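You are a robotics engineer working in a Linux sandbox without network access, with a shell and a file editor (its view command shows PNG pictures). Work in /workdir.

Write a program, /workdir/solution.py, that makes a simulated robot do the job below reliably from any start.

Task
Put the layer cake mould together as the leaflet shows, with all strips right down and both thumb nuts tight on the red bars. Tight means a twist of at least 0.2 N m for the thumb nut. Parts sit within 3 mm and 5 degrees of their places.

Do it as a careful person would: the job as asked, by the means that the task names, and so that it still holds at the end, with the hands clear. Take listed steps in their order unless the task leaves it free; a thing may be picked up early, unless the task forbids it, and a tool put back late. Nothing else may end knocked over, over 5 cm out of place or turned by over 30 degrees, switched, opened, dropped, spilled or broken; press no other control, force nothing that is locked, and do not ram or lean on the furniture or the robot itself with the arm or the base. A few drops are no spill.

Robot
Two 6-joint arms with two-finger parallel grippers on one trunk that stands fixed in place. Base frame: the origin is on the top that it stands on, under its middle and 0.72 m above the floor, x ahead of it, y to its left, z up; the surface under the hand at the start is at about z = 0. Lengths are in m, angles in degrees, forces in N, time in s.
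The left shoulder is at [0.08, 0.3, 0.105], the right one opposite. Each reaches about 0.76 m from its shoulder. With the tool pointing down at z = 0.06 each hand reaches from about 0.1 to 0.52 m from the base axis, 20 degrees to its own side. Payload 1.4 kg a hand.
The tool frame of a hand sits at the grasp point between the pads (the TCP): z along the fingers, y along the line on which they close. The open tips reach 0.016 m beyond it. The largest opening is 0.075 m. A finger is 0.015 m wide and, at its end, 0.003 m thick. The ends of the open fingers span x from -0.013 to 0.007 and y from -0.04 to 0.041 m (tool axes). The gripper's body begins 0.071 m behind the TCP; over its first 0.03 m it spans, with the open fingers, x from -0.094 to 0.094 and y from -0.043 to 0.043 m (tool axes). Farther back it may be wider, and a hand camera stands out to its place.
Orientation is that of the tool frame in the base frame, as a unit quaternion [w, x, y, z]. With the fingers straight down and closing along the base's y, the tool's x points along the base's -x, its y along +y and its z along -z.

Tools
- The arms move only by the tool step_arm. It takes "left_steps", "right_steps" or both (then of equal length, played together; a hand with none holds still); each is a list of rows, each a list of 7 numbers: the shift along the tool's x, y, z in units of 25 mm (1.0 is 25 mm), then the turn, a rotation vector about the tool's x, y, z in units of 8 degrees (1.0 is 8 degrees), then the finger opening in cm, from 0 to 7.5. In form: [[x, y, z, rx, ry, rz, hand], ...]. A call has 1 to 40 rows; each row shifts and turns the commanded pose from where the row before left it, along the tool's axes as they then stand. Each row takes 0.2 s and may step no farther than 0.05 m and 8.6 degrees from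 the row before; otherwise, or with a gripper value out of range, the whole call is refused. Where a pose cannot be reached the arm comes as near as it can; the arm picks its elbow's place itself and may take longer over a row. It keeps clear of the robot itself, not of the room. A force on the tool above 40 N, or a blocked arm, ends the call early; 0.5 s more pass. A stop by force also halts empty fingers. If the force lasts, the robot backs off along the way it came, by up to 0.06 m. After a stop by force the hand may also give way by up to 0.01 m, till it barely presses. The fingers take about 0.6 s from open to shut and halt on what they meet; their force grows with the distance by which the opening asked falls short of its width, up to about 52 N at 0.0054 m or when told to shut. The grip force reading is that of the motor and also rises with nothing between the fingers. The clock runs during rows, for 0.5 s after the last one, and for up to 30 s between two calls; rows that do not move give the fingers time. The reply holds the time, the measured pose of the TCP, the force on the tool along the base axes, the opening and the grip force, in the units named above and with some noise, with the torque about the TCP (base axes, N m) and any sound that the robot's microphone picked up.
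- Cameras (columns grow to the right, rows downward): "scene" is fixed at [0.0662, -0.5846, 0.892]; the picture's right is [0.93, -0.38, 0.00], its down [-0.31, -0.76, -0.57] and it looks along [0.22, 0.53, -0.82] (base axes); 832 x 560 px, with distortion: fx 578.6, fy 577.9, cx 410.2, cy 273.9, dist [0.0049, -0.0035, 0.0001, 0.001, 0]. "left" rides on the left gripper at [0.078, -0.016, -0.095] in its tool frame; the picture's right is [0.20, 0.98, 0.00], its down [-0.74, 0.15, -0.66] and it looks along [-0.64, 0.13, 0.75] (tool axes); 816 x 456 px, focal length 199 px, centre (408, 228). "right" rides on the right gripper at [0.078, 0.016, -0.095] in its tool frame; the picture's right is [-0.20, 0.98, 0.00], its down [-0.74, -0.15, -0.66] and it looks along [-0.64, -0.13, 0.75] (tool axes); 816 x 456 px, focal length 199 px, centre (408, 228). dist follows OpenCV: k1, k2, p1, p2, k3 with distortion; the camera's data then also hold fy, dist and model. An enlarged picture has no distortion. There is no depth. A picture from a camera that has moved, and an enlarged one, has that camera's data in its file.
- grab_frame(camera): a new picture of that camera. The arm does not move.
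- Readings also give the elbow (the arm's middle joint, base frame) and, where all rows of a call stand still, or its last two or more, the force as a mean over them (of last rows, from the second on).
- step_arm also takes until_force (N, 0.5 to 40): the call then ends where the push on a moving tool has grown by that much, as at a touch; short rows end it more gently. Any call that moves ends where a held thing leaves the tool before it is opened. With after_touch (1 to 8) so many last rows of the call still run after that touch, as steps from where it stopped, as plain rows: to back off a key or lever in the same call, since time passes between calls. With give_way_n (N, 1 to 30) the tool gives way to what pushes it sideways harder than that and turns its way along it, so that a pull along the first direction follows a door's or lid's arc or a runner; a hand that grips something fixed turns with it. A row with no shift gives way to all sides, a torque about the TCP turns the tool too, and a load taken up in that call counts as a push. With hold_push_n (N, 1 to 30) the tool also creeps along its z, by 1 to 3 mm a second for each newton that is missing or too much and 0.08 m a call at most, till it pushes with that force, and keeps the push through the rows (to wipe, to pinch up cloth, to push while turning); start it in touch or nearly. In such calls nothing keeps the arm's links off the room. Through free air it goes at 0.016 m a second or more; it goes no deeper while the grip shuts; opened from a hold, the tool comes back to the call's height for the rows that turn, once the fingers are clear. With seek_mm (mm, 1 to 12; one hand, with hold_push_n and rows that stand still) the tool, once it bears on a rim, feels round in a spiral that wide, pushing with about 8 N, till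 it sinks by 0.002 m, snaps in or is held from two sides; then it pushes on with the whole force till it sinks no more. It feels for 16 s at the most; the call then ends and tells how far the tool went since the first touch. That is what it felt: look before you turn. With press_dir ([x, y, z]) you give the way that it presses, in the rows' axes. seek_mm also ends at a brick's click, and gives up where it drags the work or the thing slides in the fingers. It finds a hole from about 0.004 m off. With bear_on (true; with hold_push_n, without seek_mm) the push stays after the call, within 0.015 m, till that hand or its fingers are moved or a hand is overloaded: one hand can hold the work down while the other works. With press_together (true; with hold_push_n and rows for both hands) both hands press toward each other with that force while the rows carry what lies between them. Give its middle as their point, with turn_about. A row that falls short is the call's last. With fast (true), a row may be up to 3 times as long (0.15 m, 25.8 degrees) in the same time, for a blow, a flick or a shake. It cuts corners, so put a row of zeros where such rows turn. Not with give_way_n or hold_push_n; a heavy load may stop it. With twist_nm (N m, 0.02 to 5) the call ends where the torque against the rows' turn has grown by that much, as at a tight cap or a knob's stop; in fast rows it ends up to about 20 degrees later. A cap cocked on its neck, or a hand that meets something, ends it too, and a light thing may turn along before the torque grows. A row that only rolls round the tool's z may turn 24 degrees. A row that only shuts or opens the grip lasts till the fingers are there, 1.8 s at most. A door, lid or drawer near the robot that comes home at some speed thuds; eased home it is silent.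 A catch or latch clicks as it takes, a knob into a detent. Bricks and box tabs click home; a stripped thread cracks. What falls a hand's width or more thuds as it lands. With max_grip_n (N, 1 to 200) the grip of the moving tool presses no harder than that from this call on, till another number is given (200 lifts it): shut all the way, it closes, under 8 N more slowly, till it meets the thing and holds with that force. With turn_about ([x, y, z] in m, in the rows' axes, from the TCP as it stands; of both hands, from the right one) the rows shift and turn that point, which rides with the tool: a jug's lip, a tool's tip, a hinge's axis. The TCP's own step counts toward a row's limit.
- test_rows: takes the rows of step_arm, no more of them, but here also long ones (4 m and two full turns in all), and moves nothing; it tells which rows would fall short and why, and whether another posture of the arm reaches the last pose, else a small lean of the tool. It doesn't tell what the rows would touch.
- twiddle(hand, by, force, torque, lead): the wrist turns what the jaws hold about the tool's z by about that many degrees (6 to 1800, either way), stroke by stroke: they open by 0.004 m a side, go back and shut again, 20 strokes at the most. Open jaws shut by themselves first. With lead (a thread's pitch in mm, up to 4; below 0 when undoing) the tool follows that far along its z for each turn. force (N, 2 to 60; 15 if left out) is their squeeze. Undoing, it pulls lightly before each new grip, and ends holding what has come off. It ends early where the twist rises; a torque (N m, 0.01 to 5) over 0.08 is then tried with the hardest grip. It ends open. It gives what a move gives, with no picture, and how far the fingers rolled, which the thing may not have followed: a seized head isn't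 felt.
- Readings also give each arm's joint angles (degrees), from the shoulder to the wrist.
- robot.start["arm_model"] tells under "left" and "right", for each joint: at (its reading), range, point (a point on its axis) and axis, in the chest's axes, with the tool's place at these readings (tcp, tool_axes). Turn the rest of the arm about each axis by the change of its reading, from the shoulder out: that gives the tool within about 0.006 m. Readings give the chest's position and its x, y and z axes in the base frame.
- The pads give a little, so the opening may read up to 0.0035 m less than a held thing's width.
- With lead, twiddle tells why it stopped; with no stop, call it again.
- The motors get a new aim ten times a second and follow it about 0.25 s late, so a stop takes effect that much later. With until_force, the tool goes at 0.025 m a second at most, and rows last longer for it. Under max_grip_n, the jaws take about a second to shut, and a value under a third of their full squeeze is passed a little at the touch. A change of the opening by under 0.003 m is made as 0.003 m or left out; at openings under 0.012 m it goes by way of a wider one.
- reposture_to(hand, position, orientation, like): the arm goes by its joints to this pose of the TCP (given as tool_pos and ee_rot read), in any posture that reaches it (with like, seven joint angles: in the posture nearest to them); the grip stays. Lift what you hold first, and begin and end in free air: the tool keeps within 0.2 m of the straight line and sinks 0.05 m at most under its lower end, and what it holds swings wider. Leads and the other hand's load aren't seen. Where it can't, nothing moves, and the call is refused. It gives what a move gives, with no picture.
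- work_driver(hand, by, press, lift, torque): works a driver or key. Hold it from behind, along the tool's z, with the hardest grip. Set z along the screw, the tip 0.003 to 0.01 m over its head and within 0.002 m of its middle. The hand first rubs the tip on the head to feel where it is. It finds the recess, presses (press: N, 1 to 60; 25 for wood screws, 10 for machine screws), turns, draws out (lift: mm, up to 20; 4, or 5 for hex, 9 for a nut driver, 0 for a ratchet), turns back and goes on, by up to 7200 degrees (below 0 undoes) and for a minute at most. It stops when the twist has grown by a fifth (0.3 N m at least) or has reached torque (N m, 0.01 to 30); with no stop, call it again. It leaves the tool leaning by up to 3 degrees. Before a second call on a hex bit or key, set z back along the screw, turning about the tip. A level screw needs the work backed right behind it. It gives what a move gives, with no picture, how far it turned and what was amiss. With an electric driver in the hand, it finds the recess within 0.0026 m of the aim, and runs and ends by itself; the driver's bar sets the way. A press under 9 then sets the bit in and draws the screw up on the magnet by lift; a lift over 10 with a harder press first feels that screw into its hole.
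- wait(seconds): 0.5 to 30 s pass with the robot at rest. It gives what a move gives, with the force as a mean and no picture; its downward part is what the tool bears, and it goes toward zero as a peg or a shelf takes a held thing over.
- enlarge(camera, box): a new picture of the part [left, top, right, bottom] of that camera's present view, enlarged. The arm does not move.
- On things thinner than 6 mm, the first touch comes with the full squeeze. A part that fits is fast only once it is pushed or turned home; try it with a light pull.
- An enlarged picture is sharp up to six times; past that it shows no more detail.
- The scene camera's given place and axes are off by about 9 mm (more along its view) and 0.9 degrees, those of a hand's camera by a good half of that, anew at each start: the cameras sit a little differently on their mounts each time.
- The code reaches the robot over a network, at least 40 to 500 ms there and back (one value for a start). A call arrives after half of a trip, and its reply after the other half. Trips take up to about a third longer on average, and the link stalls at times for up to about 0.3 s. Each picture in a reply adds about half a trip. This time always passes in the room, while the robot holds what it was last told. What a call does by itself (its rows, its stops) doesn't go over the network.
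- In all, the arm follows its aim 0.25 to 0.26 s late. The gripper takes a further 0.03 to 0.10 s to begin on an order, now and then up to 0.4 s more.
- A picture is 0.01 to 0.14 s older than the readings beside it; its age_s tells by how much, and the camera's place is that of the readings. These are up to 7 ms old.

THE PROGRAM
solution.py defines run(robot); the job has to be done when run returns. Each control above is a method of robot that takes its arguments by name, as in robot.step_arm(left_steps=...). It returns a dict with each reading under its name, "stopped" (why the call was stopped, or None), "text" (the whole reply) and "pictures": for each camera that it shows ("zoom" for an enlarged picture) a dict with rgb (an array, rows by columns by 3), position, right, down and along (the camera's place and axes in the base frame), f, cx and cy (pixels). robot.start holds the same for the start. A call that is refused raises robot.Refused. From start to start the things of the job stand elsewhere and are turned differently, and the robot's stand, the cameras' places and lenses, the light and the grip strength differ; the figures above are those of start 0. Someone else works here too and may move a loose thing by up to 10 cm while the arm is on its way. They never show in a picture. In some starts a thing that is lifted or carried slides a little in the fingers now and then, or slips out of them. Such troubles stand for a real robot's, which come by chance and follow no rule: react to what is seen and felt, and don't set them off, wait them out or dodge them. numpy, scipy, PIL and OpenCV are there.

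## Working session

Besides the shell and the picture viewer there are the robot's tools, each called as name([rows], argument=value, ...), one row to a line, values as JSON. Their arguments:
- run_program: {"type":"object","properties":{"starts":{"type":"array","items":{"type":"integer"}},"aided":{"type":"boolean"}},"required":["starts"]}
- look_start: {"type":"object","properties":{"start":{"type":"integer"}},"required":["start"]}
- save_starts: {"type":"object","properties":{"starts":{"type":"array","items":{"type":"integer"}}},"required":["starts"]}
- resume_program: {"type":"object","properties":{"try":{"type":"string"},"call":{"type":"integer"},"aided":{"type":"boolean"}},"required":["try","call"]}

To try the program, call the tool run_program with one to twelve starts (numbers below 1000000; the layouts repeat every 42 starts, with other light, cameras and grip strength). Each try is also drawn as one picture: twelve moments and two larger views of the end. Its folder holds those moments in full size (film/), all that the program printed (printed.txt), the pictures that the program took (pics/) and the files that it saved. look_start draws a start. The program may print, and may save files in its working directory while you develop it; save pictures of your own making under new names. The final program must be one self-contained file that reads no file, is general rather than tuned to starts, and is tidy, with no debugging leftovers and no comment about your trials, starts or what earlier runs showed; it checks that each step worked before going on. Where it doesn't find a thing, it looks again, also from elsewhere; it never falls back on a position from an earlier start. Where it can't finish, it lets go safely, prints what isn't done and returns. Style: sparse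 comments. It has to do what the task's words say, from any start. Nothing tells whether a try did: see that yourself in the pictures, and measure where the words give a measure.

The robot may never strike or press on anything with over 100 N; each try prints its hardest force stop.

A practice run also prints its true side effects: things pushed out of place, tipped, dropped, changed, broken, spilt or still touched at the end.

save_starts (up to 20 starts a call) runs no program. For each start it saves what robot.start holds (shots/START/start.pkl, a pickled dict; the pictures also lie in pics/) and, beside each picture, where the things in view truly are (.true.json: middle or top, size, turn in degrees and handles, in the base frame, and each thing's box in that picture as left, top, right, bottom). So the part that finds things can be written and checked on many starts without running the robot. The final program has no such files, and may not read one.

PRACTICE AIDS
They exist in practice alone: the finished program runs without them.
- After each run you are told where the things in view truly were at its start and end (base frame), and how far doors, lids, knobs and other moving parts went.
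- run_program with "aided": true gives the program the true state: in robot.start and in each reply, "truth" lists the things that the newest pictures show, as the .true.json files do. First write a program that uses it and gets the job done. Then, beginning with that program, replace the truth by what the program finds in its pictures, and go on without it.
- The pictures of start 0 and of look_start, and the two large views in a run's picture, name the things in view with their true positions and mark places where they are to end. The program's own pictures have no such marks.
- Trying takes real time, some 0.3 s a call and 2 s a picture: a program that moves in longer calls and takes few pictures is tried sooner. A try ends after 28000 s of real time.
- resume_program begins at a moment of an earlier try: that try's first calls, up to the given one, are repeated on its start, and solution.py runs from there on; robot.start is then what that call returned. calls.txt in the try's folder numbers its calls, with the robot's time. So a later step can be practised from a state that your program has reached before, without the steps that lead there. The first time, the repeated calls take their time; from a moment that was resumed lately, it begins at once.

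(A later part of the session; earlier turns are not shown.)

```bash
cd /workdir/dev; cat parts/f_bench.py; cat harness.py; cat sum.sh
```

```text
# Seeing

ON_TABLE = spread(15, 15, 0.2, 0.1, 0.1, 12)
IN_SLOT = spread(0.7, 0.3, 0.15, 1, 0.1, 0.15)
SETTLING = spread(1, 1, 1, 1.5, 0.7, 0.5)   # of a part that is let go
DROPPED = spread(4, 2, 2.5, 4, 1.5, 0.7)    # of one that falls into a slot or a place
PROPPED = spread(8, 8, 2.5, 8, 1.5, 5)      # of a strip that falls over


class Place(NamedTuple):
    """Where a part can rest: on a base, or with none on the table."""
    base: Body
    value: np.ndarray

    def world(self):
        return self.base.world() @ self.value if self.base else self.value


def rest(part, place):
    """How far above its place a part comes to rest: a nut slides only to the start of the thread."""
    return 7 if part.shape is NUT and place.base else 0


class Bench:
    """The robot and the things, as far as they are known."""

    def __init__(self, robot):
        self.robot, self.belief, self.rng = robot, Belief(), np.random.default_rng(0)
        self.hands = [Hand(robot, self.belief, side) for side in ("left", "right")]
        picture = robot.start["pictures"]["scene"]
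        self.scene = Camera(self.belief, "scene", picture, camera_pose(picture), spread(8, 8, 12, 0.7, 0.7, 0.7))
        self.loose = [Body(self.belief, shape)
                      for shape in (PLATE, LONG_RACK, CROSS_RACK, BAR, BAR, NUT, NUT, LEAFLET)]
        self.plate, long_rack, cross_rack = self.loose[:3]
        self.bars, self.nuts, self.leaflet = self.loose[3:5], self.loose[5:7], self.loose[7]
        self.leaflet_likeness = 1.2
        self.longs, self.crosses = (
            [Body(self.belief, shape, upright(0, y, SLOT_FLOOR), IN_SLOT, rack) for y in slots]
            for shape, slots, rack in ((LONG, LONG_SLOTS, long_rack), (CROSS, CROSS_SLOTS, cross_rack)))
        self.slots = {parts[0].shape: [Place(part.parent, part.value) for part in parts]
                      for parts in (self.longs, self.crosses)}
        self.places = {shape: [Place(self.plate, value) for value in values] for shape, values in (
            (LONG, upright(0, GROOVES, GROOVE_FLOOR)), (CROSS, upright(NOTCHES, 0, DECK, np.pi / 2)),
            (BAR, upright(STUDS, 0, 47, np.pi / 2)), (NUT, upright(STUDS, 0, 63)))}
        self.active = self.watcher = self.overview = None
        self.setbacks = []   # tool poses at which a step went wrong

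    def other(self, hand):
        return self.hands[hand is self.hands[0]]

    def bodies(self):
        return [body for body in self.loose + self.longs + self.crosses if body.known()]

    def view(self, camera, box=None, picture=None):
        if picture is None and box is None:
            picture = self.robot.grab_frame(camera=camera.name)["pictures"][camera.name]
        elif picture is None:
            picture = self.robot.enlarge(camera=camera.name, box=box)["pictures"]["zoom"]
        view = View(camera, picture)
        ball = np.vstack([circle(1, 0, 8), circle(0.7, 0.7, 6), circle(0.7, -0.7, 6)])
        for hand in self.hands:
            if camera is hand.camera:
                view.hide(mapped(hand.tool.world(), grid((-80, 5), (-62, 62), (-72, -100))))
            else:
                for centre, radius in zip(*hand.spheres(hand.arm.q)):
                    view.hide(centre + 0.9 * radius * ball)
        return view

    def hide_fingers(self, view):
        for hand in self.hands:
            for points in hand.finger_points(hand.gap):
                view.hide(mapped(hand.tool.world(), points))
        return view

    def blur(self, view, body):
        """By how many pixels the body may lie off its believed place in the view."""
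        trials = self.rng.multivariate_normal(np.zeros(6), body.doubt_from(view.camera), 60, method="eigh")
        local = mapped(body.seen_from(view.camera) @ twist(trials), body.shape.boxes.mean(1))
        pixels = np.clip(view.pixels(local), -view.size, 2 * view.size)
        return norm(pixels.std(0), axis=1).max()

    def align(self, view, body):
        cov = 2 * body.doubt_from(view.camera)
        errors = view.best_match(body.shape, body.world(), cov, self.rng)
        self.belief.measure(body.jacobian_from(view.camera), errors, spread(2, 2, 2, 1, 1, 1))

    def parts_on(self, body):
        return [part for part in self.bodies() if part.parent is body]

    def occupant(self, shape, place):
        return next((part for part in self.parts_on(place.base) if part.shape is shape
                     and norm(part.value[:2, 3] - place.value[:2, 3]) < 12), None)

    def vacancies(self, part):
        """The free places and slots that would take a part."""
        return [place for place in self.places.get(part.shape, []) + self.slots.get(part.shape, [])
                if place.base.known() and self.occupant(part.shape, place) in (None, part)]

    def confirm(self, view, body):
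        """Fits the body with what sits on it. Gives the fit if the view bears it out."""
        saved, parts, blur = self.belief.save(), self.parts_on(body), self.blur(view, body)
        if body.parent is None and blur > 5:
            self.align(view, body)
        fit = fit_edges([view], [body, *parts], self.bodies(), np.clip(1.5 * self.blur(view, body), 2.5, 4))
        if fit.support(body, parts) > np.interp(blur, (2, 10), (0.4, 0.5)) + max(0, fit.surprise - 40) / 500:
            return fit
        self.belief.restore(saved)
        return None

    def track(self, views, part, usual, rare, enough=0.64):
        """Fits a part that has shifted by the usual sigmas or, from several guesses, by the rare."""
        part.loosen(usual)
        saved = self.belief.save()
        fit = fit_edges(views, [part], self.bodies(), 3)
        if fit.support(part) > enough and fit.surprise < 8:
            return True
        best = fit.support(part) + 0.04, self.belief.save()
        self.belief.restore(saved)
        part.loosen(rare)
        saved = self.belief.save()
        for guess in self.rng.normal(size=(25, 6)) * rare * np.linspace(0, 1.5, 25)[:, None] ** 0.5:
            self.belief.restore(saved)
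            part.nudge(guess)
            support = fit_edges(views, [part], self.bodies(), 4).support(part)
            if support > best[0]:
                best = support, self.belief.save()
        self.belief.restore(best[1] if best[0] > 0.5 else saved)
        return best[0] > 0.5

    def search(self, view, body):
        """Looks for a body all over the view."""
        twins = [other.world()[:3, 3] for other in self.bodies() if other.shape.proper is body.shape]
        saved = self.belief.save()
        for likeness, place in view.candidates(body.shape, self.rng):
            if likeness > 1.2 and all(norm(place[:2, 3] - twin[:2]) > 22 for twin in twins):
                if place[:3, 0] @ body.last[:3, 0] < 0:
                    place = place @ upright(yaw=np.pi)
                body.reset(place, ON_TABLE)
                # Where it lies depends on where the camera really is.
                errors = body.doubt_from(view.camera).diagonal()[:2]
                body.loosen(np.r_[np.sqrt(errors), 0, 0, 0, 0])
                self.belief.measure(body.jacobian_from(view.camera)[:2], np.zeros(2), (10, 10))
                if self.confirm(view, body) and view.likeness(body.shape, body.world()) > 1:
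                    return True
                self.belief.restore(saved)
        return False

    def level(self, place):
        """The height of what lies under a pose: the plate, a strip holder or the table."""
        return max((body.shape.height for body in self.bodies() if body.shape in (PLATE, LONG_RACK, CROSS_RACK)
                    and (abs((inv(body.world()) @ place)[:2, 3]) < body.shape.boxes[0, 1, :2]).all()), default=0)

    def guesses(self, view, part):
        """Shapes, bases, poses and sigmas to try for a part that has got lost."""
        for place in self.vacancies(part):
            if norm(place.world()[:2, 3] - part.last[:2, 3]) < 120:
                for shift in (upright(z=rest(part, place)), *upright(0, (-7, 0, 7), RACK_TOP - SLOT_FLOOR)):
                    yield part.shape, place.base, place.value @ shift, DROPPED
        view = view.without(body for body in self.bodies() if body.shape.proper in (part.shape, LEAFLET))
        for shape, level in FALLS[part.shape]:
            for likeness, place in view.candidates(shape, self.rng, level)[:2]:
                if likeness > 0.8 and self.level(place) == level:
                    for turn in upright(yaw=(0, np.pi)):
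                        yield shape, None, place @ turn, PROPPED if part.shape in self.slots else ON_TABLE

    def locate(self, views, part, enough, hints=()):
        """Looks for a part that has got lost: where it could stand, and lying on any side."""
        saved = self.belief.save()
        best = enough, part.shape, None, saved
        for part.shape, part.parent, value, sigmas in [*hints, *self.guesses(views[0], part)]:
            part.reset(value, sigmas)
            fit = fit_edges(views, [part], self.bodies(), 4)
            seen = sum(len(outline.points) for outline in fit.outlines)
            way = norm(part.world()[:2, 3] - part.last[:2, 3])
            worth = fit.support(part) - fit.surprise / 300 - 10 / (seen + 1) - min(way, 200) / 2000
            self.note("guess", part, fit, worth)
            if worth > best[0]:
                best = worth, part.shape, part.parent, self.belief.save()
            self.belief.restore(saved)
        _, part.shape, part.parent, saved = best
        self.belief.restore(saved)

    def find_leaflet(self, view):
        """The leaflet is only kept clear of, so the view in which it fits best is enough."""
        for likeness, place in view.candidates(LEAFLET, self.rng):
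            facing = place[:2, 0] @ place[:2, 3]
            if facing > 350 and likeness > self.leaflet_likeness:
                self.leaflet.parent, self.leaflet_likeness = self.scene, likeness
                self.leaflet.value = inv(self.scene.world()) @ place

    def shown(self, view, body):
        """The share of the body that the view should show."""
        local = mapped(body.seen_from(view.camera), body.shape.patches[0][0])
        return (view.lookup(view.hidden, view.pixels(local), 1) == 0).mean()

    def scan(self, view):
        """Checks the things that are known and looks for the others."""
        things = [body for body in self.loose if body.parent is None and body is not self.leaflet]
        for body in things:
            if body.known() and self.shown(view, body) > 0.5 and not self.confirm(view, body):
                if view.likeness(body.shape, body.world()) < 0:
                    body.forget()
        for body in things:
            if not body.known() and not body.handled:
                self.search(view, body)
        self.find_leaflet(view)

    def fit_fingers(self, hand):
        """Finds how the camera sits on the hand from where it sees the open fingers."""
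        view, saved, results = self.view(hand.camera), self.belief.save(), []
        for shift in ((0, 0, 0), (0, 7, 0), (0, -7, 0), (5, 0, 5), (-5, 0, -5)):
            hand.camera.value = pose(shift) @ hand.camera.value
            outlines = fit_edges([view], hand.fingers, [], 8).outlines
            results.append((sum(outline.weights.mean() for outline in outlines) / 2, self.belief.save()))
            self.belief.restore(saved)
        support, saved = max(results, key=lambda result: result[0])
        if support > 0.55:
            self.belief.restore(saved)
            fit_edges([self.view(hand.camera, [306, 150, 510, 264])], hand.fingers, [], 3)
            hand.camera.loosen(spread(0.2, 0.2, 0.2, 0.05, 0.05, 0.05))
        return support > 0.55


"""development wrapper: logs, overlays, snapshots"""
import sys,time,pickle,os,traceback,glob,builtins
sys.path.insert(0,'/workdir/dev')
import numpy as np,cv2,core
from core import *
np.set_printoptions(precision=2,suppress=True,linewidth=200)
NAMES={'base plate':'mould base plate','long strip':'long mould strip','cross strip':'cross mould strip'}
U=np.repeat([1,DEG],3)
class Tap:
    def __init__(s,robot):
        s.r=robot;s.start=robot.start;s.Refused=robot.Refused;s.n=0;s.truth=robot.start.get('truth');s.clock=0;s.pics=0;s.last=None;s.seen={}
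        s.watch(s.truth)
    def watch(s,truth):
        for t in truth or ():
            if 'mould strip' in t['name']: continue
            c=np.array(t['centre'])*1e3;old=s.seen.setdefault(t['name'],[])
            if not any(norm(c-o)<3 for o in old):
                if c[2]<15 or t['name'] not in('thumb nut','clamp bar'):
                    if len(old)>=(2 if t['name'] in('thumb nut','clamp bar') else 1): log('TRUTH moved',t['name'],c,t['yaw'],t['tilt'],'was',old[-1] if len(old)==1 else old)
                    old.append(c)
    def __getattr__(s,name):
        f=getattr(s.r,name)
        def call(**k):
            try: r=f(**k)
            except s.Refused as e: log('REFUSED',name,e);raise
            s.n+=1;s.clock=r.get('clock',s.clock);s.last=r
            if r.get('pictures'): s.pics+=1
            if r.get('truth') and r.get('pictures'): s.truth=r['truth'];s.watch(s.truth)
            extra=[l for l in r['text'].split('\n') if l.strip() and not l.startswith(('clock','left_','right_','chest','left joints allow','right joints allow','stopped'))]
            if name not in('grab_frame','enlarge') and (extra or r['stopped']): log('TEXT',name,r['stopped'],extra)
            return r
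        return call
tap=None;out=None;job=None
def log(*a): print(f'[{tap.n:4d} {tap.clock:6.1f}]',*a,file=out,flush=True)
def overlay(view,outlines,tag):
    im=cv2.resize(view.image.astype(np.uint8)[:,:,::-1],None,fx=1.5,fy=1.5,interpolation=cv2.INTER_CUBIC)
    for o in outlines:
        if not o.body.known() or o.view is not view: continue
        uv=view.pixels(mapped(o.body.seen_from(view.camera),o.points))
        for p,k in zip(uv,o.weights): cv2.circle(im,tuple(np.clip(np.rint(((p+.5)*1.5-.5)*4),-1e5,1e5).astype(int).tolist()),3,(0,255,255) if k>.4 else (255,0,255),-1,cv2.LINE_AA,2)
    cs,_=cv2.findContours(view.hidden,cv2.RETR_LIST,cv2.CHAIN_APPROX_SIMPLE);cv2.drawContours(im,[(c*1.5).astype(np.int32) for c in cs],-1,(255,128,0),1)
    cv2.imwrite(f'o{tap.n:04d}_{tag}.jpg',im,[1,80])
def truth_of(body):
    if not tap.truth: return None
    c=mapped(body.world(),np.array([[0,0,body.shape.boxes[:,1,2].max()/2]]))[0]
    ts=[t for t in tap.truth if t['name']==NAMES.get(body.shape.name,body.shape.name)]
    return min(ts,key=lambda t:norm(np.array(t['centre'])*1e3-c)) if ts else None
def patch():
    fe=core.fit_edges
    def fit_edges(view,bodies,solids,blur):
        r=fe(view,bodies,solids,blur);fit_edges.last=(view,r,blur);fit_edges.n+=1;return r
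    fit_edges.n=0
    core.fit_edges=fit_edges
    cf=Bench.confirm
    def confirm(self,view,body,*a,**k):
        W=body.value;b=self.blur(view,body);ok=cf(self,view,body,*a,**k);_,r,blur=fit_edges.last
        log('  confirm' if ok else '  CONFIRM-NOT',view.camera.name,body.shape.name,'blur %.1f'%b,'sup %.2f chi %.0f'%(r.support(body,self.parts_on(body)),r.surprise),'moved',untwist(inv(W)@body.value)/U,' '.join('%s%.2f/%d'%(o.body.shape.name[0],r.support(o.body),len(o.points)) for o in r.outlines))
        if not ok or not isinstance(body.parent,Frame): overlay(view,r.outlines,body.shape.name.replace(' ','')[:9])
        return ok
    Bench.confirm=confirm
    def wrap(cls,name,after=None,before=None):
        f=getattr(cls,name)
        def g(self,*a,**k):
            if before: before(self,*a,**k)
            r=f(self,*a,**k)
            if after: after(self,r,*a,**k)
            return r
        setattr(cls,name,g)
    wrap(Bench,'fit_fingers',lambda j,ok,h:log('fingers',h.side,ok,untwist(h.camera.value@inv(h.camera.nominal))/U))
    tr=Bench.track
    def track(self,views,part,*a):
        W=part.value;n0=fit_edges.n;ok=tr(self,views,part,*a);wide=fit_edges.n-n0>1
        sv=self.belief.save();r=fe(views,[part],self.bodies(),0.8)
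        log(('  TRACK-WIDE' if wide else '  track')+('' if ok else ' NOT'),part.shape.name,'moved',untwist(inv(W)@part.value)/U,' '.join('%.2f/%d'%(Fit([o],0).support(part),len(o.points)) for o in r.outlines))
        for i,v in enumerate(views): overlay(v,r.outlines,'track%d'%i)
        self.belief.restore(sv);return ok
    Bench.track=track
    wrap(Hand,'swing',lambda h,r,q:log('  swing',h.side,q/DEG,'miss',(q-h.arm.q)/DEG,'sag',h.sag/DEG))
    wrap(Hand,'follow',lambda h,r,p,*a,**k:log('  follow',h.side,'miss',(p[-1]-h.arm.q)/DEG,untwist(inv(h.poses(p[-1]))@h.tool.world())/U,'F',h.force,'gap %.1f'%h.gap))
    wrap(Hand,'settle',lambda h,r,g,*a,**k:log('  settle',h.side,h.miss(h.straight(g)[-1])/U))
    wrap(Hand,'grip',lambda h,r,o,*a,**k:log('  grip',h.side,o,'gap %.1f'%h.gap,tap.last.get(h.side+'_grip_force')))
    wrap(Job,'plan',lambda j,r,p,*a,**k:log('plan',sname(p.shape),'%.2f'%r.cost,*((r.hand.side,'lean %.0f'%(np.arcsin(min(1,np.hypot(*r.grip[:2,2])))/DEG),r.grip[:3,3]) if r.hand else ()),'to',*((r.place.base and r.place.base.shape.name,r.place.value[:3,3]) if r.place else ())))
    wrap(Job,'meeting',lambda j,r,*a:log('plan meeting',r[0]/DEG,r[1][:3,3]))
    guessed=[]
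    def located(j,r,views,part,*a):
        rows=sorted(guessed,key=lambda r:-r[0]);guessed.clear()
        rows[1:]=[r for r in rows[1:] if r[1]!=rows[0][1] or norm(r[4]-rows[0][4])>3 or r[0]<rows[0][0]-.1]
        log('  guesses',' | '.join('%.2f %s %s chi%.0f %s t%.0f'%(*r[:4],r[4].round(),r[5]) for r in rows[:2]))
        if not part.known(): return log('located NOT',part.shape.name)
        t=truth_of(part);W=part.world()@part.shape.side
        log('located',sname(part.shape),part.parent and part.parent.shape.name,mapped(W,np.array([[0,0,part.shape.proper.height/2]]))[0],'tilt %.0f'%(np.arccos(np.clip(W[2,2],-1,1))/DEG),'truth',t and (t['centre'],t['tilt']))
        sv=j.belief.save();f=fe(views,[part],j.bodies(),.8);overlay(views[0],f.outlines,'located');j.belief.restore(sv)
    wrap(Job,'locate',located)
    wrap(Job,'stroke',lambda j,r,*a:log('plan stroke',r[0].side,len(r[1]),'lean %.0f'%(np.arcsin(np.hypot(*r[1][0,:2,2]))/DEG)))
    wrap(Job,'survey',lambda j,r:report(j))
    for n in('install','screw','recover','hand_over'): wrap(Job,n,None,lambda j,*a,n=n:snapshot(j,n,a))
    vw=Bench.view
    def view(self,camera,box=None,picture=None):
        r=vw(self,camera,box,picture)
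        for h in self.hands:
            if h.camera is camera and picture is None:
                p=next(iter(tap.last['pictures'].values()))
                e=untwist(inv(h.arm.as_read(h.arm.q)[0])@camera_pose(p)@inv(camera.nominal))/U
                if box is None and norm(e[3:])>.5: log('LATE',e)
        return r
    Bench.view=view
    def note(self,tag,hand,part,place=None):
        if tag=='guess':
            W=hand.world()@hand.shape.side
            return guessed.append((place,sname(hand.shape)+('@' if hand.parent else ''),"+".join("%.2f/%d"%(Fit([o],0).support(hand),len(o.points)) for o in part.outlines),part.surprise,mapped(W,np.array([[0,0,hand.shape.proper.height/2]]))[0],np.arccos(np.clip(W[2,2],-1,1))/DEG))
        t=truth_of(part) if tag!='lowered' else None
        log(tag,part.shape.name,'off',self.offset(part,place)/U,'F',hand.force,'gap %.1f'%hand.gap,*(('truth',t['centre'],t['yaw'],t['tilt'],t['foot_top_z']) if t else ()))
    Job.note=note
    wrap(Job,'watch',lambda j,r,*a:j.watcher or log('NO WATCHER'))
    def pr(*a): log('PRINT',*a)
    core.print=pr
def sname(o): return next(k for k,v in vars(core).items() if v is o)
class SP(pickle.Pickler):
    def persistent_id(s,o):
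        if isinstance(o,Tap): return 'tap'
        if isinstance(o,Shape) and o.name!='finger': return sname(o)
class SU(pickle.Unpickler):
    def persistent_load(s,n):
        return tap if n=='tap' else getattr(core,n,None) or next(v for v in vars(core).values() if isinstance(v,Shape) and v.name==n and v.proper is v)
def snapshot(job,tag='',args=()):
    job.snap=args
    with open(f'state{tap.n:04d}.pkl','wb') as f: SP(f).dump(job)
    log('SNAPSHOT',tag)
def load(path): return SU(open(path,'rb')).load()
def report(job):
    for b in job.loose:
        if b.known():
            W=b.world();t=truth_of(b);log('at',b.shape.name,W[:3,3],'yaw %.1f'%(np.arctan2(W[1,0],W[0,0])/DEG),'truth',t and (t['centre'],t['yaw']))
        else: log('UNKNOWN',b.shape.name)
    for h in job.hands: log(h.side,'offsets',h.arm.value/DEG,'base',untwist(inv(h.arm.stand)@h.arm.parent.value)/U,'mount',untwist(h.camera.value@inv(h.camera.nominal))/U)
def start(robot,body,n=0):
    global tap,out
    out=open('log.txt','w');tap=type('T',(),dict(n=0,clock=0));tap=Tap(robot);tap.n=n;patch();t0=time.time()
    try: body(tap)
    except Exception: log('EXCEPTION',traceback.format_exc());print(traceback.format_exc().split('\n')[-2][:100])
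    print('calls',tap.n,'pics',tap.pics,'clock',tap.clock,'real %.0f cpu %.0f'%(time.time()-t0,time.process_time()))

def inject(drops,side=(3,8)):
    """drops: {shape: pick number}; emulates a slip on the way up"""
    import re
    rng=np.random.default_rng(int(re.findall(r'start(\d+)',os.getcwd())[0]))
    pk=Job.pick;count={}
    def pick(job,hand,part,grip):
        pk(job,hand,part,grip)
        count[part.shape]=count.get(part.shape,0)+1
        if drops.get(part.shape)==count[part.shape]:
            hand.follow(job.column(hand,hand.arm.q,rng.uniform(120,150)),25)
            hand.follow(hand.straight(hand.tool.world()@upright(rng.normal()*2,rng.choice((-1,1))*rng.uniform(*side))),10)
            hand.grip(hand.gap+9);hand.grip(0)
            raise Trouble('injected slip')
    Job.pick=pick
#!/bin/sh
# usage: sum.sh NNN  -> unusual events of each run
for d in /workdir/runs/$1_start*; do echo "== $d $(tail -1 $d/printed.txt)"; grep -E "PRINT|TEXT|LATE|WATCHER|TRUTH|UNKNOWN|EXC|REFUSED|Error|Trouble" $d/log.txt | grep -v "torque grew" | cut -c1-${2:-170} | head -${3:-14}; done
```

```bash
cd /workdir/dev; cat parts/g_plan.py
```

```text
# Planning

EASE = np.array([0, 0, 12, 5, 0, 0]) * DEG   # further margin to the limits in free air
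PINCH = np.array([-0.5, 0, 13])              # where the pads meet, in the tool frame
LEVEL_TIPS = 13                              # the lean in degrees at which the fingers' ends are level
BACK = upright(z=(0, -25, -50))              # tool poses on the way to a part in the other hand
WIDER = 10                                   # how much more the fingers open for it
RETREATS = np.outer((0, 12, 24, 36), (0, -1, 1, 0, 0, 0)) * DEG   # detours that draw the arm in
LOOKOUTS = grid(range(-60, 91, 15), (-25, -5, 15, 30), range(52, 113, 15), (78, 55), 90, range(-105, 106, 30)) * DEG
LOOKOUTS = LOOKOUTS[abs(LOOKOUTS[:, 1:4].sum(1) - 155 * DEG) < 26 * DEG]


def grip_pose(z, offset, lean):
    """The tool's pose in a part's frame that pinches it at height z."""
    downward = np.diag([1.0, -1, -1]) @ rotation(np.multiply.outer(lean, (0, DEG, 0)))
    return upright(-offset, 0, z) @ pose(axes=downward) @ pose(-PINCH)


class Kind:
    """How one kind of part is gripped, how far it is lifted out and from where it is lowered."""

    def __init__(self, width, opening, z, offsets, rise=15, hover=15, play=None, turns=2, press=0):
        self.width, self.opening, self.z = width, opening, z
        self.rise, self.hover, self.play, self.press = rise, hover, play, press
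        offset, lean = grid(offsets, range(-35, 36, 5)).T
        self.grips = grip_pose(z, offset, lean)
        self.costs = ((lean - LEVEL_TIPS * (press > 0)) / 20) ** 2 + (offset / 40) ** 2 + 0.2 * (offset < 0)
        self.turns = upright(yaw=np.arange(turns) * 2 * np.pi / turns)


# A flat strip is so low that the fingers have to be pressed down beside it.
KINDS = {LONG: Kind(5, 20, 31, (16, -16, 28, -28), 15, 10, IN_SLOT),
         CROSS: Kind(5, 20, 29, (0, 45, -45), 15, 44, IN_SLOT),
         BAR: Kind(22, 38, 7, (10, 0, -10), 10, 27, spread(0.4, 0.4, 0.15, 0.3, 0.1, 1.5)),
         NUT: Kind(30, 44, 7, (0,), 10, 17, spread(0.2, 0.2, 0.5, 0.3, 0.3, 90), 24),
         FLAT_LONG: Kind(44, 60, 8, (28, -28, 75, -75), press=7.5),
         FLAT_CROSS: Kind(40, 56, 8, (0, 45, -45), press=7.5),
         TIPPED_BAR: Kind(10, 28, 11, (40, -40)), UPTURNED_BAR: Kind(22, 38, 6, (40, -40)),
         TIPPED_NUT: Kind(16, 32, 22, (0,)), UPTURNED_NUT: Kind(30, 44, 7, (0,), turns=24)}


class Move(NamedTuple):
    """A hand takes a part to a place or, with none, passes it to the other hand."""
    cost: float
    hand: Hand = None
    grip: np.ndarray = None
    place: Place = None


def cheapest(moves):
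    return min(moves, key=lambda move: move.cost, default=Move(np.inf))


class Planner(Bench):
    def load_points(self, hand, opening):
        """Points on the fingers and on what they hold, in the tool frame."""
        points = hand.finger_points(opening) + hand.finger_edges(opening)
        if hand.held:
            points.append(mapped(hand.held.value, hand.held.shape.points[::4]))
        return np.vstack(points)

    def room(self, hand, q, opening, ignore=(), floor=0.0, beside=None):
        """How far the arm keeps off everything else, with the other arm as it is or at beside."""
        centres, radii = hand.spheres(q)
        points = mapped(hand.poses(q), self.load_points(hand, opening))
        centres = np.concatenate([centres[..., 3:, :], points], -2)
        radii = np.r_[radii[3:], np.zeros(points.shape[-2])]
        room = np.minimum(centres[..., 2] - floor, norm(centres[..., :2], axis=-1) - 40)
        if not self.leaflet.known():
            room = np.minimum(room, 520 - centres[..., 0])
        other = self.other(hand)
        for centre, radius in zip(*other.spheres(other.arm.q if beside is None else beside)):
            room = np.minimum(room, norm(centres - centre, axis=-1) - radius - 12)
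        for body in self.bodies():
            if body not in ignore and body is not hand.held:
                local, boxes = mapped(inv(body.world()), centres), body.shape.boxes
                if body.shape not in (PLATE, LEAFLET):
                    boxes = [(boxes[:, 0].min(0), boxes[:, 1].max(0))]
                for low, high in boxes:
                    room = np.minimum(room, norm(local - np.clip(local, low, high), axis=-1))
        return (room - radii).min(-1)

    def strain(self, hand, q):
        """A cost that grows as joints near their limits."""
        margins = np.minimum(q - hand.arm.low, hand.arm.high - q) / (np.array([20, 20, 35, 10, 20, 20]) * DEG)
        return (np.maximum(0, 1 - margins) ** 2).sum(-1)

    def rate(self, hand, goals, rise, kind, ignore):
        """The cost of working at these tool poses with a straight way up of rise."""
        q, miss = hand.angles(raised(goals, (0, rise, rise + 30)))
        costs = np.full(goals.shape[:-2], np.inf)
        fine = (miss[:2] < 0.3).all(0)
        if fine.any():
            q = q[:, fine]
            room = np.minimum(*(self.room(hand, q[0], opening, ignore, beside=PARKED)
                                for opening in (kind.opening, kind.width)))
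            wide = self.room(hand, q[0], kind.opening, set(self.bodies()) - {self.leaflet}, -99, beside=PARKED)
            tight = np.where((room < 1.5) | (wide < 3), np.inf, 1 / np.maximum(room, 1) + 15 / np.maximum(wide, 1))
            costs[fine] = self.strain(hand, q[:2]).max(0) + miss[2, fine] / 20 + tight
        shoulder = norm(mapped(goals, GRIPPER[:, :3])[..., :2] - hand.arm.stand[:2, 3], axis=-1) - GRIPPER[:, 3]
        costs += np.maximum(0, 75 - shoulder.min(-1)) / 2.5
        for setback in self.setbacks:
            costs += 3 * np.exp(-norm(untwist(inv(setback) @ goals) / spread(*[30] * 6), axis=-1) ** 2)
        return costs

    def grip_costs(self, hand, part, shape, place, grips, rise):
        """The cost of each grip on a part that lies in this shape at this pose, for each way round."""
        kind, ignore = KINDS[shape], [part] if shape.proper in self.slots else [part, self.plate]
        held, hand.held = hand.held, None
        costs = self.rate(hand, place @ kind.turns[:, None] @ grips, rise, kind, ignore)
        hand.held = held
        return costs

    def transfer(self, part, source, place):
        """The easiest move of a part to a place, from the pose source or, with None, as it is held."""
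        kind, moves = KINDS[part.shape], []
        for hand in self.hands:
            if source is not None:
                grips = kind.grips
                picking = kind.costs + self.grip_costs(hand, part, part.shape, source, grips, kind.rise)
            elif hand.held is part:
                grips, picking = inv(part.value)[None], np.zeros((1, 1))
            else:
                continue
            placing = np.zeros((1, len(grips))) if place is None else self.grip_costs(
                hand, part, part.shape, place.world(), grips, kind.hover if place.base else kind.rise)
            costs = picking.min(0) + placing.min(0)
            best = costs.argmin()
            before, after = kind.turns[[picking[:, best].argmin(), placing[:, best].argmin()]]
            moves.append(Move(costs[best], hand, before @ grips[best],
                              place and Place(place.base, place.value @ after @ inv(before))))
        return cheapest(moves)

    def stands(self, part):
        """Free places where a part can be set down to be gripped anew."""
        return ([] if part.shape is NUT else self.vacancies(part)) + self.clearings(part)

    def clearings(self, part):
        """Places on the bare table with room for the part and the fingers."""
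        x, y, yaw = grid(range(160, 460, 30), range(-420, 421, 30), (0, 45, 90, 135)[:1 if part.shape is NUT else 4]).T
        spots, view = upright(x, y, 0, yaw * DEG), self.overview
        ground = grid(*np.linspace(-1, 1, 15) * (part.shape.boxes.max((0, 1))[:2, None] + 25), 0)
        labels = view.lookup(view.label, view.pixels(mapped(inv(view.camera.world()) @ spots, ground)), OTHER)
        free = (labels == TABLE).mean(1) > 0.97
        for body in set(self.bodies()) - {part}:
            local = mapped(inv(body.world()) @ spots, ground)[..., :2]
            low, high = body.shape.boxes.min((0, 1))[:2], body.shape.boxes.max((0, 1))[:2]
            free &= ~((local > low - 5) & (local < high + 5)).all(2).any(1)
        chosen = []
        for spot in sorted(spots[free], key=lambda spot: norm(spot[:2, 3] - (280, 0))):
            if all(norm(spot[:2, 3] - other[:2, 3]) > 80 or spot[0, 0] != other[0, 0] for other in chosen):
                chosen.append(spot)
        return [Place(None, spot) for spot in chosen[:16]]

    def plan(self, part, place):
        """The next move that gets a part to its place, by way of a stand or the other hand where need be."""
        source = None if any(hand.held is part for hand in self.hands) else part.world()
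        if part.shape is not part.shape.proper:
            return self.transfer(part, source, None)
        best = self.transfer(part, source, place)
        if source is None and mapped(inv(part.value), PINCH[None])[0, 2] > part.shape.height - 6:
            best = best._replace(cost=best.cost + 8)   # held by its very edge
        for stand in self.stands(part) if best.cost > 7 else []:
            toll = 3 if stand.base or part.shape not in self.slots else 12   # a strip on the table may topple
            move = self.transfer(part, source, stand) if toll < best.cost else Move(np.inf)
            if move.cost + toll < best.cost:
                cost = move.cost + toll + self.transfer(part, stand.world(), place).cost
                best = cheapest([best, move._replace(cost=cost)])
        return best

    def passing_costs(self, giver, grips):
        """What each of these grips of the other hand costs by its nearness to the giver's fingers."""
        given, taken = (np.vstack(giver.finger_points(opening) + giver.finger_edges(opening))
                        for opening in (giver.gap, KINDS[giver.held.shape.proper].opening + WIDER))
        gaps = KDTree(given).query(mapped(giver.held.value @ grips, taken))[0].min(-1)
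        return (15 / np.maximum(gaps, 1)) ** 2

    def meeting(self, giver, place):
        """The giver's posture and the other hand's grip for passing a part on, bound for the place."""
        part, taker = giver.held, self.other(giver)
        shape = part.shape.proper
        kind = KINDS[shape]
        grips = part.shape.side @ kind.turns[:, None] @ kind.grips
        placing = self.grip_costs(taker, part, shape, place.world(), kind.grips, kind.hover).min(0)
        costs = (kind.costs + np.minimum(placing, 10) + self.passing_costs(giver, grips)).ravel()
        choices = self.rng.choice(np.argsort(costs)[:20], 30000)
        grips = grips.reshape(-1, 4, 4)[choices]
        spots = pose(self.rng.uniform((240, -80, 160), (400, 80, 260), (len(grips), 3)),
                     Rotation.random(len(grips), self.rng).as_matrix())
        gives, takes = spots @ inv(part.value), spots @ grips
        facing = (gives - takes)[:, 1, 2] * np.sign(taker.arm.stand[1, 3])
        trials = np.argsort(5 * (np.maximum(gives, takes)[:, 2, 2] > 0.2) - facing)[:4000]
        costs, postures = costs[choices[trials]], []
        for hand, goals in ((giver, gives), (taker, takes)):
            q, miss = hand.angles(goals[trials] @ BACK[:, None])
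            costs += (self.strain(hand, q) + miss).max(0)
            postures.append(q)
        q, r = postures
        for i in np.argsort(costs)[:100]:
            rooms = (self.room(giver, q[0, i], giver.gap, floor=STUD_TOP, beside=PARKED),
                     self.room(giver, q[:, i], giver.gap, floor=STUD_TOP, beside=r[0, i]).min(),
                     self.room(taker, r[:, i], kind.opening, [part], STUD_TOP, q[0, i]).min())
            if costs[i] < 30 and min(rooms) > 12:
                return q[0, i], grips[trials[i]]
        raise Trouble(f"the hands can't pass the {shape.name} on")

    def stroke(self, nut, place):
        """The hand and its grips on a nut, turning clockwise, that make the longest stroke."""
        best = (0, None, None)
        for hand in self.hands:
            for lean in range(-30, 31, 5):
                grips = upright(yaw=np.arange(720, 0, -10) * DEG) @ grip_pose(8 + abs(lean) / 15, 0, lean)
                q, miss = hand.angles(raised(place.world() @ grips, (0, 8)), slack=-EASE / 3)
                fine = (miss < 0.3).all(0)
                fine[fine] = self.room(hand, q[0, fine], KINDS[NUT].opening, self.nuts + self.bars + [self.plate],
                                       beside=PARKED) > 8
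                length = 0
                for last, good in enumerate(fine):
                    length = (length + 1) * good
                    worth = length - abs(lean) / 5 + 2 * (hand is self.active)
                    if length > 3 and worth > best[0]:
                        best = worth, hand, grips[last + 1 - length:last + 1]
        if not best[0]:
            raise Trouble("no hand can turn the thumb nut")
        return best[1:]

    def column(self, hand, q, height):
        """Joint angles that take the tool straight up to this height, leaning it off the limits."""
        start = hand.poses(q)
        rise = max(0.0, height - start[2, 3])
        heights = np.linspace(0, rise, 2 + int(rise / 10))
        return hand.angles(raised(start, heights), q, lever=60.0,
                           slack=-np.outer(np.minimum(heights / 40, 1), EASE))[0]

    def route(self, hand, goal):
        """The postures that lead straight up from here, and those across to above the goal."""
        floor = STUD_TOP + 18 + 2 * np.sqrt(hand.tool.doubt_from(None)[2, 2])
        tries = [(least, height, RETREATS, 0) for least in (10, 4) for height in range(110, 260, 15)]
        # Out of a tight spot, any detour will do that soon gains room.
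        wander = self.rng.normal(size=(100, 6)) * np.linspace(0, 40 * DEG, 100)[:, None]
        tries += [(10, height, wander, 2) for height in (245, 170)]
        for least, height, detours, first in tries:
            up, end = self.column(hand, hand.arm.q, height), self.column(hand, goal, height)[-1]
            for detour in detours:
                middle = np.clip((up[-1] + end) / 2 + detour, hand.arm.low, hand.arm.high)
                across = np.vstack([np.linspace(up[-1], middle, 16), np.linspace(middle, end, 16)])
                if self.room(hand, across[first:], hand.opening, floor=floor - least).min() > least:
                    return up, [middle, end][not detour.any():]
        raise Trouble(f"the {hand.side} arm has no free way")

    def sight(self, hand, points, beside):
        """For each lookout, the share of the points that the camera sees, and where the camera is."""
        cameras = hand.poses(LOOKOUTS) @ hand.camera.value
        local = mapped(inv(cameras), points)
        u, v = np.moveaxis(local[..., :2] / np.maximum(local[..., 2:], 1), -1, 0)
        seen = (abs(u) < 1.8) & (abs(v) < 1) & ((v < -0.25) | (abs(u) > v + 0.8))
        eyes = cameras[:, None, :3, 3]
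        rays = points - eyes
        for centre, radius in zip(*self.other(hand).spheres(beside)):
            shares = np.clip(((centre - eyes) * rays).sum(-1) / (rays * rays).sum(-1), 0, 1)
            seen &= norm(eyes + shares[..., None] * rays - centre, axis=-1) > radius
        return seen.mean(1), eyes[:, 0]

    def lookout(self, hand, worth, beside):
        """The lookout of the greatest worth that has room and can be got to."""
        q = LOOKOUTS[np.argsort(-worth)[:400]]
        for posture in (beside, self.other(hand).arm.q):
            q = q[self.room(hand, q, hand.opening, floor=STUD_TOP, beside=posture) > 40]
        for posture in q[:6]:
            with suppress(Trouble):
                self.route(hand, posture)
                return posture
        raise Trouble(f"the {hand.side} arm has no room to look from")
```

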